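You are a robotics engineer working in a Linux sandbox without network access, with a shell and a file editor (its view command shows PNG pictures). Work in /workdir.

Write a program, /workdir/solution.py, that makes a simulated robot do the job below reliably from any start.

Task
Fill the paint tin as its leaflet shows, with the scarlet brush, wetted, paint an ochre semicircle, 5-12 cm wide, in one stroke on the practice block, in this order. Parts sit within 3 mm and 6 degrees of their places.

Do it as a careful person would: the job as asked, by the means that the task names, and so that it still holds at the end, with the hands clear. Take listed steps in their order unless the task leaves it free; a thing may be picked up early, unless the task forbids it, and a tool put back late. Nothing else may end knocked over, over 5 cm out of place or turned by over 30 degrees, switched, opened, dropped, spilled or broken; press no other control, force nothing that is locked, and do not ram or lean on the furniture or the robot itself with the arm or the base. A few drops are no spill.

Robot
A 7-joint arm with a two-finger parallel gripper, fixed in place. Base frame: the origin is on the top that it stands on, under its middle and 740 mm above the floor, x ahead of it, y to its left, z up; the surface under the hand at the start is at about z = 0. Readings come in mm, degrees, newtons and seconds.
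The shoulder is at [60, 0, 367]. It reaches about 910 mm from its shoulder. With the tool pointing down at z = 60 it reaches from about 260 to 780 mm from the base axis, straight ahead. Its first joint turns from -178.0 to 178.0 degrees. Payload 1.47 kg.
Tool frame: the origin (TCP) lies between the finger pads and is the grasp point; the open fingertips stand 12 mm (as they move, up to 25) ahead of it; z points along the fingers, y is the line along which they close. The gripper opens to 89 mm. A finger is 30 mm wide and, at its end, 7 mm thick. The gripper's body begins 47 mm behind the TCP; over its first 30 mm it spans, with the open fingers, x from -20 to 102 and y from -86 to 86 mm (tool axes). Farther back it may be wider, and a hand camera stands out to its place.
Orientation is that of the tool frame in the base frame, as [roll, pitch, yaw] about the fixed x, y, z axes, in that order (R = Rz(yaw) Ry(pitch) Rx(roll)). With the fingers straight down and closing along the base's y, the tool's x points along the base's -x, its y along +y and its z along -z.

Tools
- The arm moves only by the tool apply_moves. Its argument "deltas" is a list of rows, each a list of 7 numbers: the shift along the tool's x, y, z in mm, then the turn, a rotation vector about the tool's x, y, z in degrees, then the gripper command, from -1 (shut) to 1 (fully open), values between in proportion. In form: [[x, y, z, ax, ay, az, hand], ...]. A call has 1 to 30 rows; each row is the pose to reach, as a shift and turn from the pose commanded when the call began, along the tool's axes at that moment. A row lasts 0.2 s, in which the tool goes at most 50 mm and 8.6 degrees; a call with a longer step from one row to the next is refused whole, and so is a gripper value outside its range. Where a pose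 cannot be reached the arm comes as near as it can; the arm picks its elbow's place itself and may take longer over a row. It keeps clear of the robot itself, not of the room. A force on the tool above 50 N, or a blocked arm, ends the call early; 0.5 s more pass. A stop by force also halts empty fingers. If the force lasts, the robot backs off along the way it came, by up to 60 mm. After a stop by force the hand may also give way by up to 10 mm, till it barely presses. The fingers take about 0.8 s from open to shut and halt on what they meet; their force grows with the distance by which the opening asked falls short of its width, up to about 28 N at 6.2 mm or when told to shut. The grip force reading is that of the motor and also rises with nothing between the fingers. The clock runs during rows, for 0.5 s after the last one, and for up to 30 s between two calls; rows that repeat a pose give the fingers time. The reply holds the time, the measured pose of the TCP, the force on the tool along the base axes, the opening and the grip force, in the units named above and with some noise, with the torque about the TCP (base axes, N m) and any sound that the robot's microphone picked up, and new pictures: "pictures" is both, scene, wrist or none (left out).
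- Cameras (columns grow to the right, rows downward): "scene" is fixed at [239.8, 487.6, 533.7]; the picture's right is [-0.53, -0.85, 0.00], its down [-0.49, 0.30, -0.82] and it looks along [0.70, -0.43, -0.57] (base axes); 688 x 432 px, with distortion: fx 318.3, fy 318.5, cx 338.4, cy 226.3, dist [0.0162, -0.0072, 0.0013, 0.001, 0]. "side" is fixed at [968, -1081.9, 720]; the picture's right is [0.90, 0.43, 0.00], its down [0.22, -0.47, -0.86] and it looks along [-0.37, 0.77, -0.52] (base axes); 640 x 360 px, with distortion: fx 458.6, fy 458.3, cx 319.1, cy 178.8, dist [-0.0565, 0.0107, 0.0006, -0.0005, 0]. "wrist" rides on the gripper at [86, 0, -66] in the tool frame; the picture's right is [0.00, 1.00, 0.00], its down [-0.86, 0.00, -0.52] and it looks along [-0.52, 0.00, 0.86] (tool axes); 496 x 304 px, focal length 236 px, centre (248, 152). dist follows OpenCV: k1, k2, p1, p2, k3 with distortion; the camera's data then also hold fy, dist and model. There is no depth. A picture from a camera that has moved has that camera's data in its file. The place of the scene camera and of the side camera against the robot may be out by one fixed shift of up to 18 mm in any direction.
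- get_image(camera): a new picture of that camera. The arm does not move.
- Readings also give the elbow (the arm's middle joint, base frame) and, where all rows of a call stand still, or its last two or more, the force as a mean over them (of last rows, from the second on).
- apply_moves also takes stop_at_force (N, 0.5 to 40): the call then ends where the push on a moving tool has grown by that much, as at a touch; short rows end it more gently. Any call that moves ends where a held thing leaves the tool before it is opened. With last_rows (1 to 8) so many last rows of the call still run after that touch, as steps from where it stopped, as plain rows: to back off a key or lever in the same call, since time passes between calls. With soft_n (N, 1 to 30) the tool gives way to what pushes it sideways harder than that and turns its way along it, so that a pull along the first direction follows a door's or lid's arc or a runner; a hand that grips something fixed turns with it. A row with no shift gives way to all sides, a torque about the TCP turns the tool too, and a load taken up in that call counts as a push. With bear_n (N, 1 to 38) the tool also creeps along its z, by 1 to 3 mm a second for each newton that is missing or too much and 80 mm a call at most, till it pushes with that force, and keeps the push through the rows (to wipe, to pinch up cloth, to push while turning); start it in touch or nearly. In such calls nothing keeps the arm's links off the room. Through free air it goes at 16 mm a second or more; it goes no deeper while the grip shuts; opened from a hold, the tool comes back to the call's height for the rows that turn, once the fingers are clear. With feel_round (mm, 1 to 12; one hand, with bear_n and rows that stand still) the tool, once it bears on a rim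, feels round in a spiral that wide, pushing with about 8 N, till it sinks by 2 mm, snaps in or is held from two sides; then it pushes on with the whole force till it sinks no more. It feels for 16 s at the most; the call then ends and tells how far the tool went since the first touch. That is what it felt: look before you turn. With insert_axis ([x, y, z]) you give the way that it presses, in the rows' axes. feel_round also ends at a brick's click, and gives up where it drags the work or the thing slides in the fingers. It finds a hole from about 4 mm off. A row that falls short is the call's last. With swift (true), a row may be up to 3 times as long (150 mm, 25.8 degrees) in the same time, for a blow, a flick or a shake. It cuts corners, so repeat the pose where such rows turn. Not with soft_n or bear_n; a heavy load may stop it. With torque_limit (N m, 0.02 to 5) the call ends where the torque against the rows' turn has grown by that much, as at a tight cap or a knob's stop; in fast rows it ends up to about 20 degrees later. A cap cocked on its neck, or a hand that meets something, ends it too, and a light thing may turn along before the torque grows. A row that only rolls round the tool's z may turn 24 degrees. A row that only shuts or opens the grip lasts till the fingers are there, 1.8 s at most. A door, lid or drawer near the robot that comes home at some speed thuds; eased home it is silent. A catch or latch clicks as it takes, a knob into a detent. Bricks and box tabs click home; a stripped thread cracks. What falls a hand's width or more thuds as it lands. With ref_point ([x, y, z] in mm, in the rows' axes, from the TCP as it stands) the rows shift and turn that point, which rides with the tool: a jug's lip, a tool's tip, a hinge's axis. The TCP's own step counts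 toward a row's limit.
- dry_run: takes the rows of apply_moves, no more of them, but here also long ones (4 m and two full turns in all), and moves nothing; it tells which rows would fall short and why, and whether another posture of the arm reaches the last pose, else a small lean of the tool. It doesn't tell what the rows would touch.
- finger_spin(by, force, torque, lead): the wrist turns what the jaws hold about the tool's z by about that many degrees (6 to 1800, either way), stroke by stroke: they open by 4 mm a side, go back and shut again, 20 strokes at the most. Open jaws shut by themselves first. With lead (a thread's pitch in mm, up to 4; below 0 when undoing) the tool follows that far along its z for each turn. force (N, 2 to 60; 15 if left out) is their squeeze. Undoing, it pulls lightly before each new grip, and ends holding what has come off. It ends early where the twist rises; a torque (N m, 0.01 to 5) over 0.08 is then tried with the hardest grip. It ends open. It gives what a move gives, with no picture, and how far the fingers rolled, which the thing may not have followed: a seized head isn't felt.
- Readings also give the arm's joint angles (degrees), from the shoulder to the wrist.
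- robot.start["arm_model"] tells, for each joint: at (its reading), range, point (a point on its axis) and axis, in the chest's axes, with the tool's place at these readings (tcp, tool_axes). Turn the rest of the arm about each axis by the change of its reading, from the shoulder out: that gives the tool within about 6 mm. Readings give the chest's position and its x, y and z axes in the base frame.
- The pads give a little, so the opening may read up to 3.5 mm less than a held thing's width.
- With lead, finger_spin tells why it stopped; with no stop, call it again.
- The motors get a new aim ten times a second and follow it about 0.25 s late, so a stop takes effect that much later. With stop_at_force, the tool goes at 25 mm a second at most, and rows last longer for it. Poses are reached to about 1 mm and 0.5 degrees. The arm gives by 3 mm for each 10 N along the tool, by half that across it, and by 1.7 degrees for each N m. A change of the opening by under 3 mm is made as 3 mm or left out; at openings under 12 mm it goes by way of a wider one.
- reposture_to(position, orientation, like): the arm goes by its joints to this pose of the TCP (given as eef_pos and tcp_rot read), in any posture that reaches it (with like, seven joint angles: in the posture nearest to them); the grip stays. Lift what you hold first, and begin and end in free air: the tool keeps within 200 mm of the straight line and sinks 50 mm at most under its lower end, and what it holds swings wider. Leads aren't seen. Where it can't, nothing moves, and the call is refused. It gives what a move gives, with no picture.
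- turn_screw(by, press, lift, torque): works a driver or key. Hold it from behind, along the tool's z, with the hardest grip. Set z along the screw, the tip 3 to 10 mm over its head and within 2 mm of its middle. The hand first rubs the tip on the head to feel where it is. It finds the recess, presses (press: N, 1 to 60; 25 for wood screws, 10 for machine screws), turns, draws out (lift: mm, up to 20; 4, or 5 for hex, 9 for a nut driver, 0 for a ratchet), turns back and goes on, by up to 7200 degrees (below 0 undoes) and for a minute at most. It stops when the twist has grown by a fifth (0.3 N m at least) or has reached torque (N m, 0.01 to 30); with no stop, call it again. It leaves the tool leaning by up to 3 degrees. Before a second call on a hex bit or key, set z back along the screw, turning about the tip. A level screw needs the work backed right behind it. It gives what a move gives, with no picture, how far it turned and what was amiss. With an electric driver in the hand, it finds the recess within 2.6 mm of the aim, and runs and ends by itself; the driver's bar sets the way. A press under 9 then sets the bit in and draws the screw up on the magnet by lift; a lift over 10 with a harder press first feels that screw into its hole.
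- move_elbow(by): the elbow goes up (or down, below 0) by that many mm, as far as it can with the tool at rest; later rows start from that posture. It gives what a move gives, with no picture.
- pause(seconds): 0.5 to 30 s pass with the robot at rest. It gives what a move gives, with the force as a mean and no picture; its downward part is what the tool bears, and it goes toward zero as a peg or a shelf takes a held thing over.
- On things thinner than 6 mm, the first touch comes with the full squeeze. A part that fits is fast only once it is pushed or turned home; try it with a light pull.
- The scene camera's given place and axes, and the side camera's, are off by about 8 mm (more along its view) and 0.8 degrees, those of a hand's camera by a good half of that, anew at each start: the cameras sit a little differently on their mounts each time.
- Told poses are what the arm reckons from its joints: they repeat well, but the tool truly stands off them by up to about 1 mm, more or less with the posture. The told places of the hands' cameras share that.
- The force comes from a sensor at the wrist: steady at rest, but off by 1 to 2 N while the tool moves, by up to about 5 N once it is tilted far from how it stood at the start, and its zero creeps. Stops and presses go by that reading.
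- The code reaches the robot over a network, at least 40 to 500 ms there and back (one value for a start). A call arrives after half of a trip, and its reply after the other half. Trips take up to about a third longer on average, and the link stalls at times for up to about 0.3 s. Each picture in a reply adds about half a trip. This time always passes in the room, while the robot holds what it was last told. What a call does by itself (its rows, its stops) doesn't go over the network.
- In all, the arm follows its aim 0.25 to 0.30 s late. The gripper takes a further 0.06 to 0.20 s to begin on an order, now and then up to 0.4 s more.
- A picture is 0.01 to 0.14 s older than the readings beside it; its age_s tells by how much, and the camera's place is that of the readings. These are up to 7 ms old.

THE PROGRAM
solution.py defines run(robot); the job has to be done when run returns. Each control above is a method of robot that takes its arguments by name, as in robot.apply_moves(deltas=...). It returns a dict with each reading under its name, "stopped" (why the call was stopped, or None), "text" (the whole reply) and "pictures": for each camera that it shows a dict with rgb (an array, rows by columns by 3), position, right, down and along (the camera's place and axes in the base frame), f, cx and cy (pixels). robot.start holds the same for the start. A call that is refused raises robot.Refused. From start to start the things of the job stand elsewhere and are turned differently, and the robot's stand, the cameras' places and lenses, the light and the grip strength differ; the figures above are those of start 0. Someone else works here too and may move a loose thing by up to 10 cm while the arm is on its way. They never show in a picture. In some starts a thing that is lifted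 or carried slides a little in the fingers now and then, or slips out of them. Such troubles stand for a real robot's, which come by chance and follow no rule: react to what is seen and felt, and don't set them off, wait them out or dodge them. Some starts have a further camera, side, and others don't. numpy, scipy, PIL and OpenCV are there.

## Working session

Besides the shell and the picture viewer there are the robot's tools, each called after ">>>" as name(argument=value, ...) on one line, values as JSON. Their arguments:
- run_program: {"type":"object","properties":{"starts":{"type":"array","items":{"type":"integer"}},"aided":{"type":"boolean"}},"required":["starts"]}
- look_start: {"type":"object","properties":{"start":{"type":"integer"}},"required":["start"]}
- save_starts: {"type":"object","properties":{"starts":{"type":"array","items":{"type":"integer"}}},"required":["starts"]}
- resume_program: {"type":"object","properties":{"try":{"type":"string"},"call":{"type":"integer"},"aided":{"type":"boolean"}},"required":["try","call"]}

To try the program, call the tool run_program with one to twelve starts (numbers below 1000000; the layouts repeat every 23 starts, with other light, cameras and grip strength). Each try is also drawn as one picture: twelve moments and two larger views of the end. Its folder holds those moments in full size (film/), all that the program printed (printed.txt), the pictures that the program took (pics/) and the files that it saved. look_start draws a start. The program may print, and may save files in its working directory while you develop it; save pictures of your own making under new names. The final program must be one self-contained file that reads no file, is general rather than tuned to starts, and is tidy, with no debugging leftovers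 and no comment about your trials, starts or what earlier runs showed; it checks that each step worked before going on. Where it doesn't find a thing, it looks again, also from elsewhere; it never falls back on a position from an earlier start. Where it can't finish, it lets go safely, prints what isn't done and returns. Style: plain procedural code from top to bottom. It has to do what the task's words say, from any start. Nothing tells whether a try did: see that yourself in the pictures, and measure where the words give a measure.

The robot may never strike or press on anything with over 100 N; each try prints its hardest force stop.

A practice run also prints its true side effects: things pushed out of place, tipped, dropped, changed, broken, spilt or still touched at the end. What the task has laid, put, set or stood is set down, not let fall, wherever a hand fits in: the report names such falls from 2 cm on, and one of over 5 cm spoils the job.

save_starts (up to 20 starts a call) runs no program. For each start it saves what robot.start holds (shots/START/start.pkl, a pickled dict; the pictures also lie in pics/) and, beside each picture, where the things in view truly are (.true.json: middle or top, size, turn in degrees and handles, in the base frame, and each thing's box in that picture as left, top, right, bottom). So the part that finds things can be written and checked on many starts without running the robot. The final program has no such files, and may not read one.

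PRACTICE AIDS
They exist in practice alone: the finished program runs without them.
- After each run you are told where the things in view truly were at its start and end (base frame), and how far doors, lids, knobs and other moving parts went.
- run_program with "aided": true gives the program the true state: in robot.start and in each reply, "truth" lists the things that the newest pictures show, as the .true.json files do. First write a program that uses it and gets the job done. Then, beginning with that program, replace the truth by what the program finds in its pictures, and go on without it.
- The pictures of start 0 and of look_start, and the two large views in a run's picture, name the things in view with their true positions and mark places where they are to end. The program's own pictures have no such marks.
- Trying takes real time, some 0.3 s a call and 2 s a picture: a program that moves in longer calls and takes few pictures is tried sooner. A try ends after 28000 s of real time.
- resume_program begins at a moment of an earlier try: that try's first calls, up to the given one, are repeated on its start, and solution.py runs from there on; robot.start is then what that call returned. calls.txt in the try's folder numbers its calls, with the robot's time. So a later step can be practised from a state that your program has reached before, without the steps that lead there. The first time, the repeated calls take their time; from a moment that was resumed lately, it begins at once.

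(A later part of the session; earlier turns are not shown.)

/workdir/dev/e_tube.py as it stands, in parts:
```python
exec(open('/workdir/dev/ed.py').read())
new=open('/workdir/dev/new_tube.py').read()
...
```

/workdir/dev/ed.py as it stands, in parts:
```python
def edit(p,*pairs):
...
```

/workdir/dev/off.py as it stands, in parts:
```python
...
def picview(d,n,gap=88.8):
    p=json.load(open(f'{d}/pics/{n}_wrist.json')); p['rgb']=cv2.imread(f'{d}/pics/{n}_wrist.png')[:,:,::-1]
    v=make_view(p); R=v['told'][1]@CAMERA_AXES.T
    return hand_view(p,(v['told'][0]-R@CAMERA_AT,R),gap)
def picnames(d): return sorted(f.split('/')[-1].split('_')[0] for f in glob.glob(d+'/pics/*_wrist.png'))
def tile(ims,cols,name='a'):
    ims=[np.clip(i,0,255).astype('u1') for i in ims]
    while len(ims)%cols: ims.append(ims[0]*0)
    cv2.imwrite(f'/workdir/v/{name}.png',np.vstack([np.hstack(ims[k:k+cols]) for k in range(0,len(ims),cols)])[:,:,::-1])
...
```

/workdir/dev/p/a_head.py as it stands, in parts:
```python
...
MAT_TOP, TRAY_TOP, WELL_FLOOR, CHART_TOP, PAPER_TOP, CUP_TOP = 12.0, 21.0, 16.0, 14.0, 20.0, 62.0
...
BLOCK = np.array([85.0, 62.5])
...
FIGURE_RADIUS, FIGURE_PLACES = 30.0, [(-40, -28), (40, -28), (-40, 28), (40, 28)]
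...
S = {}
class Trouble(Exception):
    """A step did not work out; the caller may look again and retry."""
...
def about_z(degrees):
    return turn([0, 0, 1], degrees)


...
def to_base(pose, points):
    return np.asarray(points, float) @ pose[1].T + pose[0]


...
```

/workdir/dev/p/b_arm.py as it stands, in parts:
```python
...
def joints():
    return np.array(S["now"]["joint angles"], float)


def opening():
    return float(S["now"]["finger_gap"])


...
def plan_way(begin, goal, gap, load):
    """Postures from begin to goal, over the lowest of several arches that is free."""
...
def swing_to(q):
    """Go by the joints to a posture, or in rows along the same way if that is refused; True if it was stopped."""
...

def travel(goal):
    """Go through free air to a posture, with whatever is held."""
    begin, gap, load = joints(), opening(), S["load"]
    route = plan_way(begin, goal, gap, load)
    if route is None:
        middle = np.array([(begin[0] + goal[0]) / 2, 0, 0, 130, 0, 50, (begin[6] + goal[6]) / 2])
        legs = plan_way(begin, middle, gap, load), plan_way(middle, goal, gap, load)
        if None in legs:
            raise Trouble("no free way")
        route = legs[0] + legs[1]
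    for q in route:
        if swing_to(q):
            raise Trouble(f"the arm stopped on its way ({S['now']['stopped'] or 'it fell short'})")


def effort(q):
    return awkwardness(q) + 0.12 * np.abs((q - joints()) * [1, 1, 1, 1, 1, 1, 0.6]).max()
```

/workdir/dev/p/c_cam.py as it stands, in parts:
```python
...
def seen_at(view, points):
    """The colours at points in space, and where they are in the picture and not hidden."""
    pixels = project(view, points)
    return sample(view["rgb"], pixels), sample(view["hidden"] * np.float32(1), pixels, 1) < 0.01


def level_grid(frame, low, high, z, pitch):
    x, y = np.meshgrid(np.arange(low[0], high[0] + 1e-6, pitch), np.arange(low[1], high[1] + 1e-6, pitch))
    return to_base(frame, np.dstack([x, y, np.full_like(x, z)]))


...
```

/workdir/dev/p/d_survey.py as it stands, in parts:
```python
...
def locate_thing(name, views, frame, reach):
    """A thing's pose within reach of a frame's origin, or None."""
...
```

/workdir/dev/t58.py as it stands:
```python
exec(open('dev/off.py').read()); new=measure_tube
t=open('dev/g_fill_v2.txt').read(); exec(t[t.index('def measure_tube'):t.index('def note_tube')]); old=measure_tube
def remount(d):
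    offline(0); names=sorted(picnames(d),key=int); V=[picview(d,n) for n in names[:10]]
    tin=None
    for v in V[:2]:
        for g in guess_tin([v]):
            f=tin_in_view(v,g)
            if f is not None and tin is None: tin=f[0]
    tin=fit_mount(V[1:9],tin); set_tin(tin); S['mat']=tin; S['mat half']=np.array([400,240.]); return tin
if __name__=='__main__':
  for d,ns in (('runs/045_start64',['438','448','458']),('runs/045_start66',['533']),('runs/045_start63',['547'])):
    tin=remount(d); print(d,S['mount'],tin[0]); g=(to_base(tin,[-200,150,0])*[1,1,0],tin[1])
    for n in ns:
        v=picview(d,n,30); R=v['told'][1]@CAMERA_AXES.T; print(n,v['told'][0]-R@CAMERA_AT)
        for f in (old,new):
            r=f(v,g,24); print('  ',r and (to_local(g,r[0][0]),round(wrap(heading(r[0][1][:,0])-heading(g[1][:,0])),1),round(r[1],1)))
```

View /workdir/v/a.png

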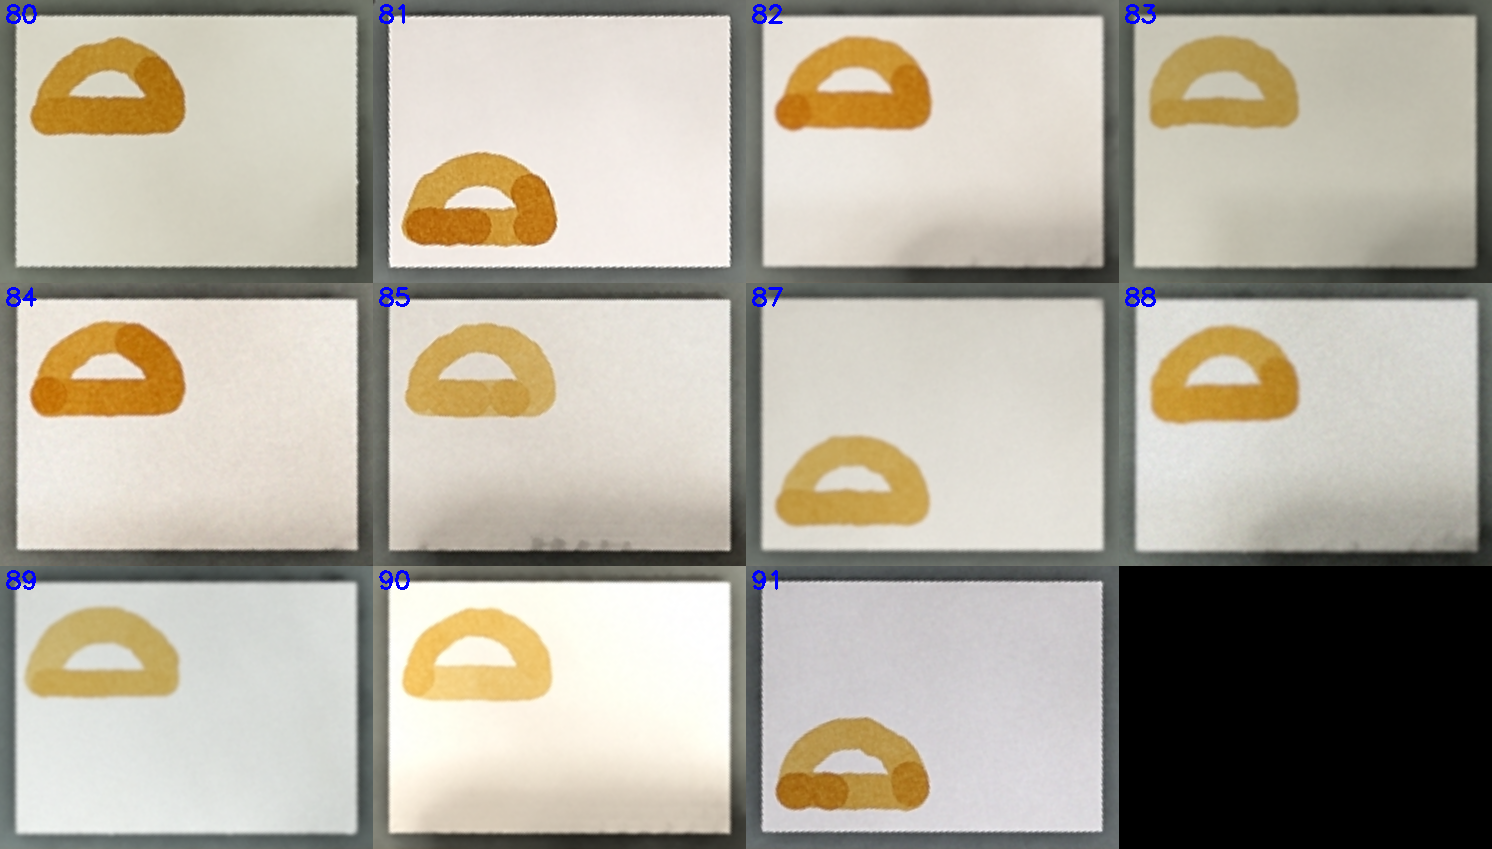

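View /workdir/v/b.png

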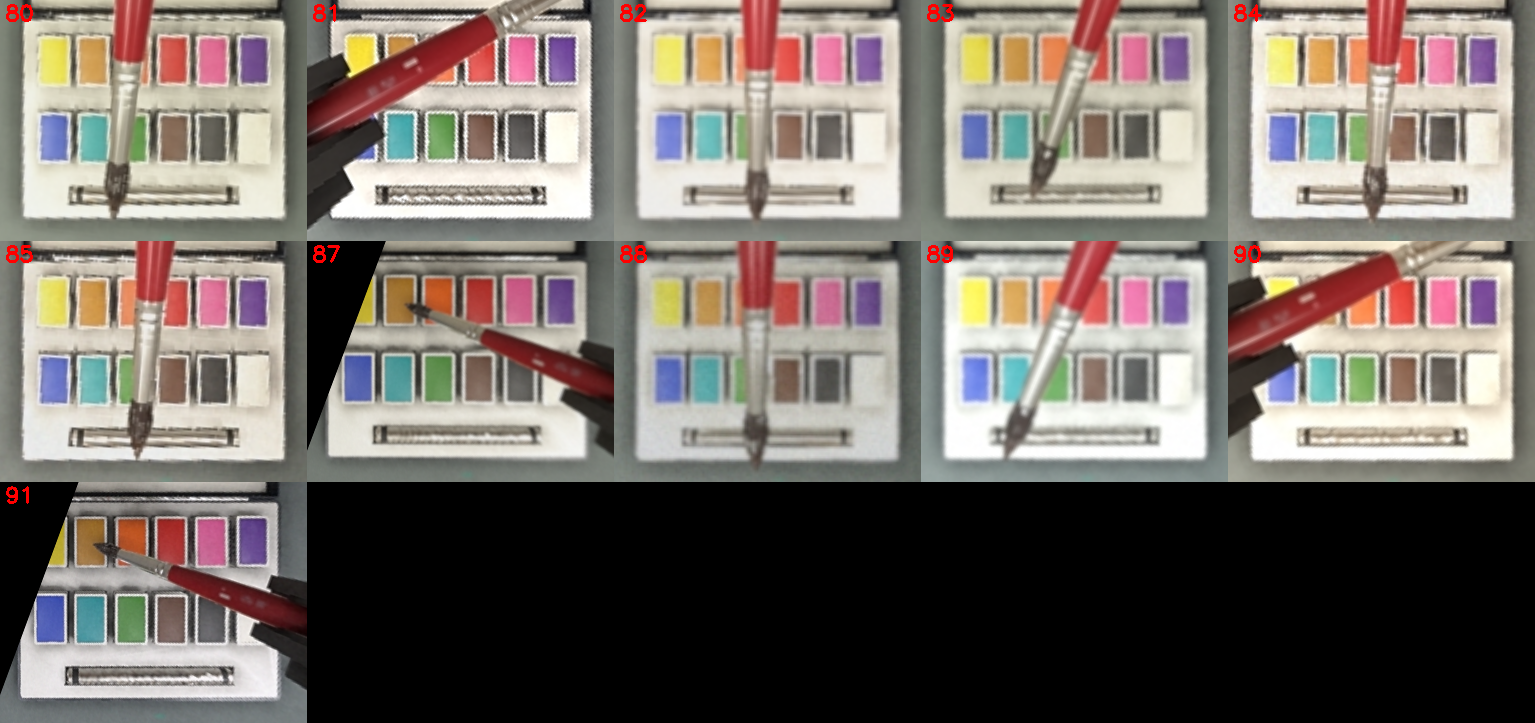

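```bash
cd /workdir && cat dev/p/h_paint.py
```

```text
# ---------------------------------------------------------------- painting
#
# A hold on the brush is (side, tilt, aside, ahead, lever): side 0 has the camera towards the handle's end
# and 180 towards the tip, and tilt is the tool's tilt at which the brush lies level. Under a push of a few
# newtons the brush pivots between the pads, about a point that lies aside and ahead of the TCP and a
# lever's length from the tip. So the tip is kept on a surface by rolling the hand steadily about that
# point, by the "feed".

def brush_tool(hold, tip, yaw, slope, feed=0.0):
    """The tool's pose with the brush's tip at a point and its handle rising at a slope towards yaw."""
    side, tilt, aside, ahead, lever = hold
    sign = -1 if side else 1
    R = hand_down(yaw + side, tilt + (slope + feed) * sign)
    return tip + about_z(yaw) @ about_y(-slope) @ [lever, 0, 0] + R @ [aside * sign, 0, -ahead], R


def pivoted(hold, feed):
    side, tilt, *pivot = hold
    return side, tilt + feed * (-1 if side else 1), *pivot


def on_brush(hold, along, across=(0,)):
    """Points of the held brush in the tool's frame, by their distances from its tip and from its axis."""
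    return to_local(brush_tool(hold, np.zeros(3), 0, 0), grid_points(along, across, (0,)))


def brush_balls(hold):
    along = np.arange(0, 201, 12.5)
    return np.c_[on_brush(hold, along), np.minimum(along / 3, 5)]


def keep_brush(hold):
    S["hold"], S["load"] = hold, brush_balls(hold)


def measure_brush(view):
    """Note how far the brush has slid in the fingers, by where its scarlet handle begins."""
    along = np.arange(30, 62, 0.25)
    points = to_base(tool_pose(), on_brush(S["hold"], along, np.arange(-2, 2.1, 0.5)))
    rgb = seen_at(view, points)[0].reshape(len(along), -1, 3)
    redness = np.median((rgb[..., 0] - rgb[..., 1]) / (rgb.sum(axis=2) + 30), axis=1)
    rise = gaussian_filter1d(redness, 4, order=1)
    if rise.max() < 0.012:
        raise Trouble("the brush does not show in the fingers as it should")
    keep_brush((*S["hold"][:4], S["hold"][4] + FERRULE_END - along[rise.argmax()]))


def lying_brush_tool(hold, pose, level):
    return brush_tool(hold, to_base(pose, [-100, 0, level]), heading(pose[1][:, 0]), 0)


def steepening_feed(hold):
    """The feed that brings the brush as near the fingers' direction as it can be pressed."""
    return hold[1] - 45


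def steepening_path(hold, yaw, slope):
    """Each path is a list of (tip, slope, feed). This one presses the handle's end on a free place."""
    tip = S["free place"] + 2.5 * UP - about_z(yaw) @ about_y(-slope) @ [200, 0, 0]
    return [(tip, slope, feed) for feed in np.linspace(0, steepening_feed(hold) - 1.5, 16)]


def dipping_path(hold, yaw, slope):
    return [(S["cup"][0] - about_z(yaw) @ [11, 0, 0] + UP * 30, slope, 0)]


def rubbing_path(hold, yaw, slope):
    return [(to_base(well_pose(OCHRE), [0, 5 * np.sin(k * np.pi / 4), PAN[2]]), slope, feed)
            for k, feed in enumerate(np.linspace(2, RUB_FEED + 1, 73))]


def chatter(path, yaw):
    """How apt the tip is to hop, as it does where a steep brush is pushed along."""
    return max(-(b[0] - a[0]) @ about_z(yaw)[:, 0] / (np.linalg.norm(b[0] - a[0]) + 0.1) * np.tan(np.radians(a[1]))
               for a, b in zip(path, path[1:] + path[-1:]))


def paper_frame(place):
    """A frame at a place on the practice block, which faces the way that the tin does."""
    centre, R = S["block"]
    R = R @ about_z(180 * (R[:, 0] @ S["tin"][1][:, 0] < 0))
    return to_base((centre, R), [*place, PAPER_TOP]), R


def stroke_path(hold, yaw, slope):
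    """The semicircle, gone round in the smoothest way."""
    angles = np.linspace(0, np.pi, 10)
    figure = np.r_[np.c_[-np.cos(angles), np.sin(angles), 0 * angles], grid_points((0.33, -0.33, -1), (0,), (0,))]
    paths = []
    for mirror, order in itertools.product((1, -1), (1, -1)):
        tips = FIGURE_RADIUS * (figure[::order] * [mirror, 1, 1] - [0, 0.5, 0])
        tips = to_base(paper_frame(S["figure place"]), tips)
        run = np.r_[0, np.cumsum(np.linalg.norm(np.diff(tips, axis=0), axis=1))]
        landing = [(tips[0], slope, feed) for feed in (-6, -3, 0)]
        paths.append(landing + [(tip, slope + (LAST_SLOPE - slope) * part, 3 + (STROKE_FEED - 3) * part)
                                for tip, part in zip(tips, run / run[-1])])
    return min(paths, key=lambda path: chatter(path, yaw))


# For each stage: its path, the slopes that suit it, and the height from which the brush comes down.
STAGES = {"steepen": (steepening_path, (-25, -21), HOVER), "dip": (dipping_path, (50, 45, 55), CUP_TOP + 20),
          "rub": (rubbing_path, (40, 35), HOVER), "stroke": (stroke_path, (27, 31, 35, 39), HOVER)}


def plan_stage(name, hold):
    """The direction and slope of the brush in which the arm best does a stage, or None."""
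    path_for, slopes, top = STAGES[name]
    load, plans = brush_balls(hold), []
    for slope, yaw in itertools.product(slopes, range(0, 360, 20)):
        path = path_for(hold, yaw, slope)
        poses = [brush_tool(hold, tip, yaw, *rest) for tip, *rest in path]
        checked = poses[::len(poses) // 8 + 1] + [poses[-1], (poses[-1][0] + 30 * UP, poses[-1][1])]
        raised = load[to_base(poses[0], load[:, :3])[:, 2] > top + 20]
        room = min(hand_room(*pose, 10, ("clutter",), raised) for pose in checked)
        reach = plan_reach(*poses[0], 10, (), load, top) if room > 3 else None
        end = reach and follow_poses(reach["hover"], checked, 10, ("clutter",), room=1)
        if within_limits(end, 8) and within_limits(reach["hover"], 8):
            cost = awkwardness(reach["hover"]) + awkwardness(end) + 3 * abs(slopes[0] - slope) + 2 * max(0, 20 - room)
            cost += 80 * chatter(path, yaw) * (name == "stroke")
            plans.append({**reach, "yaw": yaw, "slope": slope, "start": path[0][0], "poses": poses, "cost": cost})
    return min(plans, key=lambda plan: plan["cost"] + 0.5 * effort(plan["hover"]), default=None)


def brush_grips(places):
    """The ways to take the brush at distances from its tip, each as deep in the fingers as the floor allows."""
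    level, plans = brush_level(), []
    for along, side, tilt in itertools.product(places, (180, 0), (0, 10, 19, 22, 26, 31)):
        floor = max(*levels_near(to_base(S["brush"], [along - 100, 0, 0]), 20), 0 if brush_on_rests() else level - 5)
        aside = 15 - tilt / 6
        grip, lever = (side, -tilt if side else tilt, aside), along - aside
        p, R = lying_brush_tool((*grip, tip_ahead(10), lever), S["brush"], level)
        depth = min(12, (p[2] - lowest(R, 10) - floor - 1.5) / -R[2, 2])
        hold = *grip, tip_ahead(10) - depth, lever
        reach = plan_reach(*lying_brush_tool(hold, S["brush"], level), 30, ("brush",), brush_balls(hold))
        if depth > 1 and reach is not None:
            cost = 2 * awkwardness(reach["hover"]) + 3 * (12 - depth) + abs(along - BRUSH_GRIP)
            plans.append({**reach, "hold": hold, "cost": cost})
    return plans


def painting_grips():
    """Choose a blank place on the block: the grips, with the tip in the camera's sight, that do for all stages."""
    grips = [plan for plan in brush_grips([BRUSH_GRIP]) if plan["hold"][0] == 180]
    blank = [place for place in FIGURE_PLACES if place not in S["figures"]]
    for place in sorted(blank, key=lambda place: abs(np.linalg.norm(paper_frame(place)[0] - S["shoulder"]) - 600)):
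        S["figure place"], plans = place, []
        for plan in grips:
            stages = [plan_stage(name, pivoted(plan["hold"], steepening_feed(plan["hold"]) + feed))
                      for name, feed in (("dip", 0), ("rub", 0), ("stroke", RUB_FEED))]
            if all(stages):
                plans.append({**plan, "cost": plan["cost"] + sum(stage["cost"] for stage in stages)})
        if plans:
            return plans
    raise Trouble("no blank place on the block can be painted on")


def brush_on_rests():
    x, y, _ = to_local(S["brush home"], S["brush"][0])
    return abs(x) < 30 and abs(y) < 5 and S["brush"][1][:, 0] @ S["brush home"][1][:, 0] > 0.99


def brush_level():
    """The height of the brush's middle: on its rests, or on the highest things on both sides of its balance."""
    if brush_on_rests():
        return BRUSH_LEVEL
    along = range(-95, 96, 10)
    points = to_base(S["brush"], grid_points(along, (0,), (0,)))
    floor = {x: TRAY_TOP if on_tin(point) else levels_near(point, 0)[0] for x, point in zip(along, points)}
    return 5 + max(np.interp(-10, (a, b), (floor[a], floor[b])) for a in along for b in along if a < -10 < b)


def take_brush(plans):
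    if not plans:
        raise Trouble("no way to hold the brush")
    plan = min(plans, key=lambda option: option["cost"])
    score, pose = refine_thing("brush", [hover_over(plan)], S["brush"], brush_level())
    if score < 0.45 or abs(to_local(S["brush"], pose[0])[1]) > 4:
        raise Trouble("the brush is no longer as it was")
    drop_box("brush")
    take(plan, 9.7)
    S["held"] = "brush"
    keep_brush(plan["hold"])


def go_to_stage(name):
    plan = plan_stage(name, S["hold"])
    carry_to(plan)
    return plan


def steepen_brush():
    """Pivot the brush in the fingers, so that its tip points more nearly the way that they do."""
    for S["free place"] in free_places(60)[:24:2]:
        if plan_stage("steepen", S["hold"]) is not None:
            break
    poses = go_to_stage("steepen")["poses"]
    if move_to(*poses[0], 8, stop_at_force=8) or run_rows(poses, stop_at_force=15):
        raise Trouble("the brush did not pivot")
    keep_brush(pivoted(S["hold"], steepening_feed(S["hold"])))
    withdraw()


def wet_brush():
    plan = go_to_stage("dip")
    p, R = plan["tool"]
    move_to(p + plan["lift"], R)
    if move_to(p, R, 5, stop_at_force=4):
        raise Trouble("the brush met something in the cup")
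    command("pause", seconds=1.5)
    check_hold()
    withdraw(10)


def lift_brush(feed, level):
    keep_brush(pivoted(S["hold"], feed))
    move_by(UP * (HOVER - level + 3), 8)
    S["way out"] = None


def take_up_paint():
    """Feel for the ochre paint with the tip, and rub on it."""
    find_tin_again()
    plan = go_to_stage("rub")
    measure_brush(look())
    yaw, slope = plan["yaw"], plan["slope"]
    path = rubbing_path(S["hold"], yaw, slope)
    high = touch_down(*brush_tool(S["hold"], path[0][0], yaw, slope), 2, 9)
    if abs(high) > 8:
        raise Trouble("the tip did not meet the paint where it should")
    keep_brush(pivoted(S["hold"], -np.degrees(high / S["hold"][4] / np.cos(np.radians(slope)))))
    for first in range(0, len(path), 25):
        run_rows([brush_tool(S["hold"], tip, yaw, *rest) for tip, *rest in path[first:first + 25]], stop_at_force=15)
    lift_brush(RUB_FEED, WELL_FLOOR + 2 * PAN[2])


def tuft_is_ochre(view):
    """Whether the held brush's tuft shows a strong yellow, against the white of the block."""
    points = to_base(tool_pose(), on_brush(S["hold"], TUFT + np.arange(-4, 4.1, 0.5), np.arange(-4, 4.1, 0.5)))
    tuft = seen_at(view, points)[0] / S["white"]
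    paper = seen_at(view, level_grid(S["block"], -BLOCK, BLOCK, PAPER_TOP, 3))[0].mean(axis=2)
    return np.percentile(tuft[:, 0] - tuft[:, 2], 85) > 0.45 * np.percentile(paper, 75)


def make_stroke():
    """The whole figure in one slow call, from above the paper to above it again."""
    view = find_again("block", 230)
    measure_brush(view)
    if not tuft_is_ochre(view):
        raise Trouble("the brush did not take up enough paint")
    plan = go_to_stage("stroke")
    poses, S["figures"][S["figure place"]] = plan["poses"], plan["start"]
    stopped = run_rows(poses + [(poses[-1][0] + 8 * UP, poses[-1][1])], stop_at_force=20)
    lift_brush(STROKE_FEED - 1, PAPER_TOP)
    if stopped:
        raise Trouble("the stroke was cut short")


def return_brush():
    """Lay the brush down with the fingers between its rests. Where the hand cannot tilt enough, they press it level."""
    side, level_at, *pivot = S["hold"]
    along = pivot[0] + pivot[2]
    home = to_base(S["brush home"], [np.clip(along, 93, 123) - along, 0, 0]), S["brush home"][1]
    for tilt in level_at + np.array(sorted(range(-45, 46, 3), key=abs)):
        reach = plan_reach(*lying_brush_tool((side, tilt, *pivot), home, BRUSH_LEVEL), 26, (), S["load"])
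        if reach is not None and hand_room(*reach["tool"], 10, ("clutter",)) > 1:
            carry_to(reach)
            touch_down(*reach["tool"], 4 if tilt == level_at else 11, 1.5)
            let_go(26)
            return set_thing("brush", home)
    raise Trouble("the brush's rests cannot be reached")


def put_brush_away():
    """See that the brush lies on its rests, and put it there if it does not."""
    find_again("brush", 200)
    if brush_on_rests():
        return True
    take_brush(brush_grips([BRUSH_GRIP, 72, 130]))
    return_brush()
    return False


def is_one_line(rgb, excused):
    """Whether a picture, at a pixel to the mm, shows a closed line of paint over 5 cm wide, and unbroken.

    Where the tip has hopped, the line has a gap, a neck, or a darker spot where its parts overlap.
    """
    line = warmth(rgb) > np.percentile(warmth(rgb)[~excused], 15) + 0.06
    core = distance_transform_edt(np.pad(line | excused, 1))[1:-1, 1:-1] > 4.5
    enclosed = binary_fill_holes(core) & ~line & ~excused
    if enclosed.sum() < 80 or np.count_nonzero(line.sum(axis=0) > 3) < 55:
        return False
    density = np.log(np.median(rgb[enclosed, 1]) / (rgb[..., 1] + 1))[core & ~excused]
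    return np.sum(density > 1.42 * np.percentile(density, 75)) < 4


def semicircle_shows():
    """Look at the last figure on the block. Its two ends may overlap."""
    place, start = list(S["figures"].items())[-1]
    set_opening(89)
    view = find_again("block", 230)
    points = level_grid(paper_frame(place), (-42, -30), (42, 30), 0, 1)
    rgb, visible = seen_at(view, points)
    return is_one_line(rgb, ~visible | (np.linalg.norm(points - start, axis=2) < 17))


def paint():
    """One try at the semicircle, on a blank place of the block: True once it shows there."""
    if S["figures"] and semicircle_shows():
        return True
    find_again("block", 230)
    find_again("cup", 190)
    if not put_brush_away():
        return False
    take_brush(painting_grips())
    steepen_brush()
    wet_brush()
    take_up_paint()
    make_stroke()
    return_brush()
    return semicircle_shows()
```

```bash
cd /workdir && cat dev/review.py; ls runs/068_start81 runs/068_start81/film; ls runs | grep -E "^0(2[2-7]|3[0-8])" | tr '\n' ' '
```

```text
import os
src=open('dev/t58.py').read(); exec(src[:src.index("if __name__")])
blocks,tins=[],[]
dirs=sorted((d for r in sys.argv[1:] for d in glob.glob(f'runs/{r}*' if '_' in r else f'runs/{r}_start*')),key=lambda d:int(d.split('start')[1]))
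for d in dirs:
    n=d.split('start')[1]; names=sorted(picnames(d),key=int)
    if 'Not done' in open(d+'/printed.txt').read(): print(n,'not done'); continue
    tin=remount(d); S['figures']={}
    guess=(to_base(tin,[205,-10,0])*[1,1,0],tin[1])
    for nm in names[::-1][1:8]:
        v=picview(d,nm); blk=locate_thing('block',[v],guess,60)
        if blk is not None and seen_at(v,level_grid(blk,-BLOCK,BLOCK,PAPER_TOP,4))[1].mean()>0.9: break
    blk=(blk[0],blk[1]@about_z(180*(blk[1][:,0]@tin[1][:,0]<0)))
    im=seen_at(v,level_grid(blk,-BLOCK-8,BLOCK+8,PAPER_TOP,0.5))[0][::-1].copy()
    w=(im[...,0]-im[...,2])/(im.sum(axis=2)+30); inner=np.zeros(w.shape,bool); inner[18:-18,18:-18]=True
    m=((w>np.median(w)+0.07)&(im[...,0]>100)&inner).astype('u1'); k,lab,st,_=cv2.connectedComponentsWithStats(cv2.morphologyEx(m,cv2.MORPH_OPEN,np.ones((9,9),'u1')))
    print(n,'figures (w x h mm):',[(float(s[2]/2),float(s[3]/2)) for s in st[1:] if s[4]>1000],'rgb',np.median(im[lab==1+st[1:,4].argmax()],axis=0).round())
    cv2.putText(im,n,(5,22),0,0.8,(0,0,255),2); blocks.append(im)
    g=level_grid(tin,(-92,-72),(92,72),25,0.6); best=(-1,None)
    for nm in names[::-1][2:12]:
        v=picview(d,nm,10); c,vis=seen_at(v,g)
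        q=vis.mean()+unit(v['pose'][0]-tin[0])[2]-np.linalg.norm(v['pose'][0]-tin[0])/1500
        if q>best[0]: best=(q,c)
    c=best[1][::-1].copy(); cv2.putText(c,n,(5,20),0,0.7,(255,0,0),2); tins.append(c)
tile(blocks,4,'a'); tile(tins,5,'b')
runs/068_start81:
calls.txt
film
film.png
pics
printed.txt
solution.py

runs/068_start81/film:
00_0s.png
01_37s.png
02_74s.png
03_120s.png
04_173s.png
05_241s.png
06_382s.png
07_527s.png
08_691s.png
09_810s.png
10_947s.png
11_1062s.png
022_start12 023_start14 024_start14 025_start14 026_start14 027_start14 030_start4 031_start23 031_start25 031_start26 031_start28 031_start29 031_start39 032_start10 032_start18 032_start25 032_start3 033_start3 034_start3 035_start24 035_start30 035_start31 035_start32 035_start34 035_start35 035_start36 035_start38 036_start0 036_start12 036_start18 036_start2 036_start24 036_start7 037_start0 037_start12 037_start2 037_start24 038_start0 038_start12 038_start2 038_start24 
```

```bash
cd /workdir && cat dev/t58.py | head -40; cat > dev/t80.py <<'EOF'
import os
src=open('dev/t58.py').read(); exec(src[:src.index("if __name__")])
ims=[]
for r in sys.argv[1:]:
    d=glob.glob(f'runs/{r}')[0]; n=d.split('start')[1]; names=sorted(picnames(d),key=int)
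    tin=remount(d); S['figures']={}
    guess=(to_base(tin,[205,-10,0])*[1,1,0],tin[1])
    for nm in names[::-1][0:8]:
        v=picview(d,nm); blk=locate_thing('block',[v],guess,60)
        if blk is not None and seen_at(v,level_grid(blk,-BLOCK,BLOCK,PAPER_TOP,4))[1].mean()>0.9: break
    blk=(blk[0],blk[1]@about_z(180*(blk[1][:,0]@tin[1][:,0]<0)))
    best=None
    for pl in FIGURE_PLACES:
        im=seen_at(v,level_grid(blk,np.array(pl)-[45,32],np.array(pl)+[45,32],PAPER_TOP,0.25))[0][::-1].copy()
        w=((im[...,0]-im[...,2])/(im.sum(axis=2)+30)).mean()
        if best is None or w>best[0]: best=(w,im)
    im=best[1]; g=cv2.GaussianBlur(im[...,1],(0,0),2); paper=np.percentile(g,85)
    dens=np.log(paper/g); top=np.percentile(dens,99)
    c=cv2.applyColorMap(np.clip(dens/top*255,0,255).astype('u1'),cv2.COLORMAP_TURBO)[:,:,::-1].copy()
    cv2.putText(c,f'{r} {top:.2f}',(5,18),0,0.6,(255,255,255),2); ims.append(c)
tile(ims,4,'a')
EOF
python3 dev/t80.py 068_start80 068_start81 068_start82 068_start83 068_start84 068_start85 068_start87 068_start88 068_start89 068_start90 068_start91 065_start76
```

```text
exec(open('dev/off.py').read()); new=measure_tube
t=open('dev/g_fill_v2.txt').read(); exec(t[t.index('def measure_tube'):t.index('def note_tube')]); old=measure_tube
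def remount(d):
    offline(0); names=sorted(picnames(d),key=int); V=[picview(d,n) for n in names[:10]]
    tin=None
    for v in V[:2]:
        for g in guess_tin([v]):
            f=tin_in_view(v,g)
            if f is not None and tin is None: tin=f[0]
    tin=fit_mount(V[1:9],tin); set_tin(tin); S['mat']=tin; S['mat half']=np.array([400,240.]); return tin
if __name__=='__main__':
  for d,ns in (('runs/045_start64',['438','448','458']),('runs/045_start66',['533']),('runs/045_start63',['547'])):
    tin=remount(d); print(d,S['mount'],tin[0]); g=(to_base(tin,[-200,150,0])*[1,1,0],tin[1])
    for n in ns:
        v=picview(d,n,30); R=v['told'][1]@CAMERA_AXES.T; print(n,v['told'][0]-R@CAMERA_AT)
        for f in (old,new):
            r=f(v,g,24); print('  ',r and (to_local(g,r[0][0]),round(wrap(heading(r[0][1][:,0])-heading(g[1][:,0])),1),round(r[1],1)))
```

View /workdir/v/a.png

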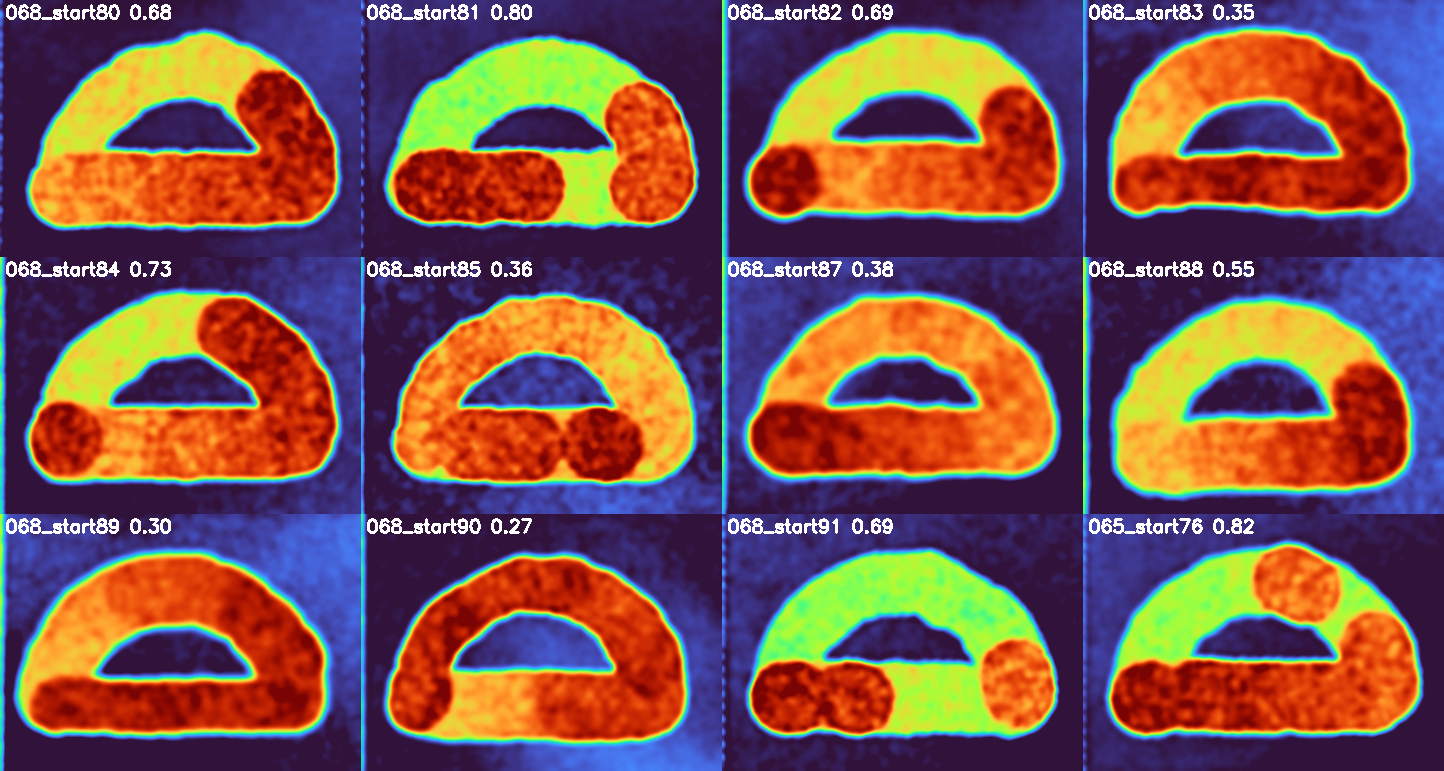

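```bash
cd /workdir && python3 - <<'EOF'
exec(open('/workdir/dev/ed.py').read())
edit('b_arm.py',(('def travel(goal):','def effort(q):'),'''def find_way(begin, goal, gap, load):
    """A free way between two postures, if need be through an upright one, or None."""
    route = plan_way(begin, goal, gap, load)
    for part in (0.5, 0, 1):
        if route is None:
            first, *_, last = begin + part * (goal - begin)
            upright = np.array([first, 0, 0, 130, 0, 50, last])
            legs = plan_way(begin, upright, gap, load), plan_way(upright, goal, gap, load)
            route = None if None in legs else legs[0] + legs[1]
    return route


def travel_if_free(goal):
    """Go through free air to a posture, with whatever is held: False if there is no way, or no posture."""
    route = None if goal is None else find_way(joints(), goal, opening(), S["load"])
    for q in route or ():
        if swing_to(q):
            raise Trouble(f"the arm stopped on its way ({S['now']['stopped'] or 'it fell short'})")
    return route is not None


def travel(goal):
    if not travel_if_free(goal):
        raise Trouble("no free way")


'''))
EOF
sed -n '/^def find_way/,$p' dev/p/b_arm.py; cat dev/ed.py; grep -n "travel(" dev/p/*.py dev/z_debug.py
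```

```text
def find_way(begin, goal, gap, load):
    """A free way between two postures, if need be through an upright one, or None."""
    route = plan_way(begin, goal, gap, load)
    for part in (0.5, 0, 1):
        if route is None:
            first, *_, last = begin + part * (goal - begin)
            upright = np.array([first, 0, 0, 130, 0, 50, last])
            legs = plan_way(begin, upright, gap, load), plan_way(upright, goal, gap, load)
            route = None if None in legs else legs[0] + legs[1]
    return route


def travel_if_free(goal):
    """Go through free air to a posture, with whatever is held: False if there is no way, or no posture."""
    route = None if goal is None else find_way(joints(), goal, opening(), S["load"])
    for q in route or ():
        if swing_to(q):
            raise Trouble(f"the arm stopped on its way ({S['now']['stopped'] or 'it fell short'})")
    return route is not None


def travel(goal):
    if not travel_if_free(goal):
        raise Trouble("no free way")


def effort(q):
    return awkwardness(q) + 0.12 * np.abs((q - joints()) * [1, 1, 1, 1, 1, 1, 0.6]).max()


def edit(p,*pairs):
    p='/workdir/dev/'+(p if p.startswith('z_') else 'p/'+p); s=open(p).read()
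    for a,b in pairs:
        if isinstance(a,tuple):
            i=s.index(a[0]); j=s.index(a[1],i+1); s=s[:i]+b+s[j:]
        else:
            assert a in s,(p,a); s=s.replace(a,b)
    open(p,'w').write(s)
dev/p/b_arm.py:289:def travel(goal):
dev/p/c_cam.py:113:            travel(q)
dev/p/c_cam.py:306:        travel(q)
dev/p/c_cam.py:328:        travel(q)
dev/p/f_find.py:144:        travel(before["posture"])
dev/p/g_fill.py:26:    travel(reach["hover"])
dev/p/g_fill.py:74:    travel(reach["hover"])
dev/p/z_collect.py:14:def travel(q):
dev/p/z_collect.py:16:    try: _travel(q)
```

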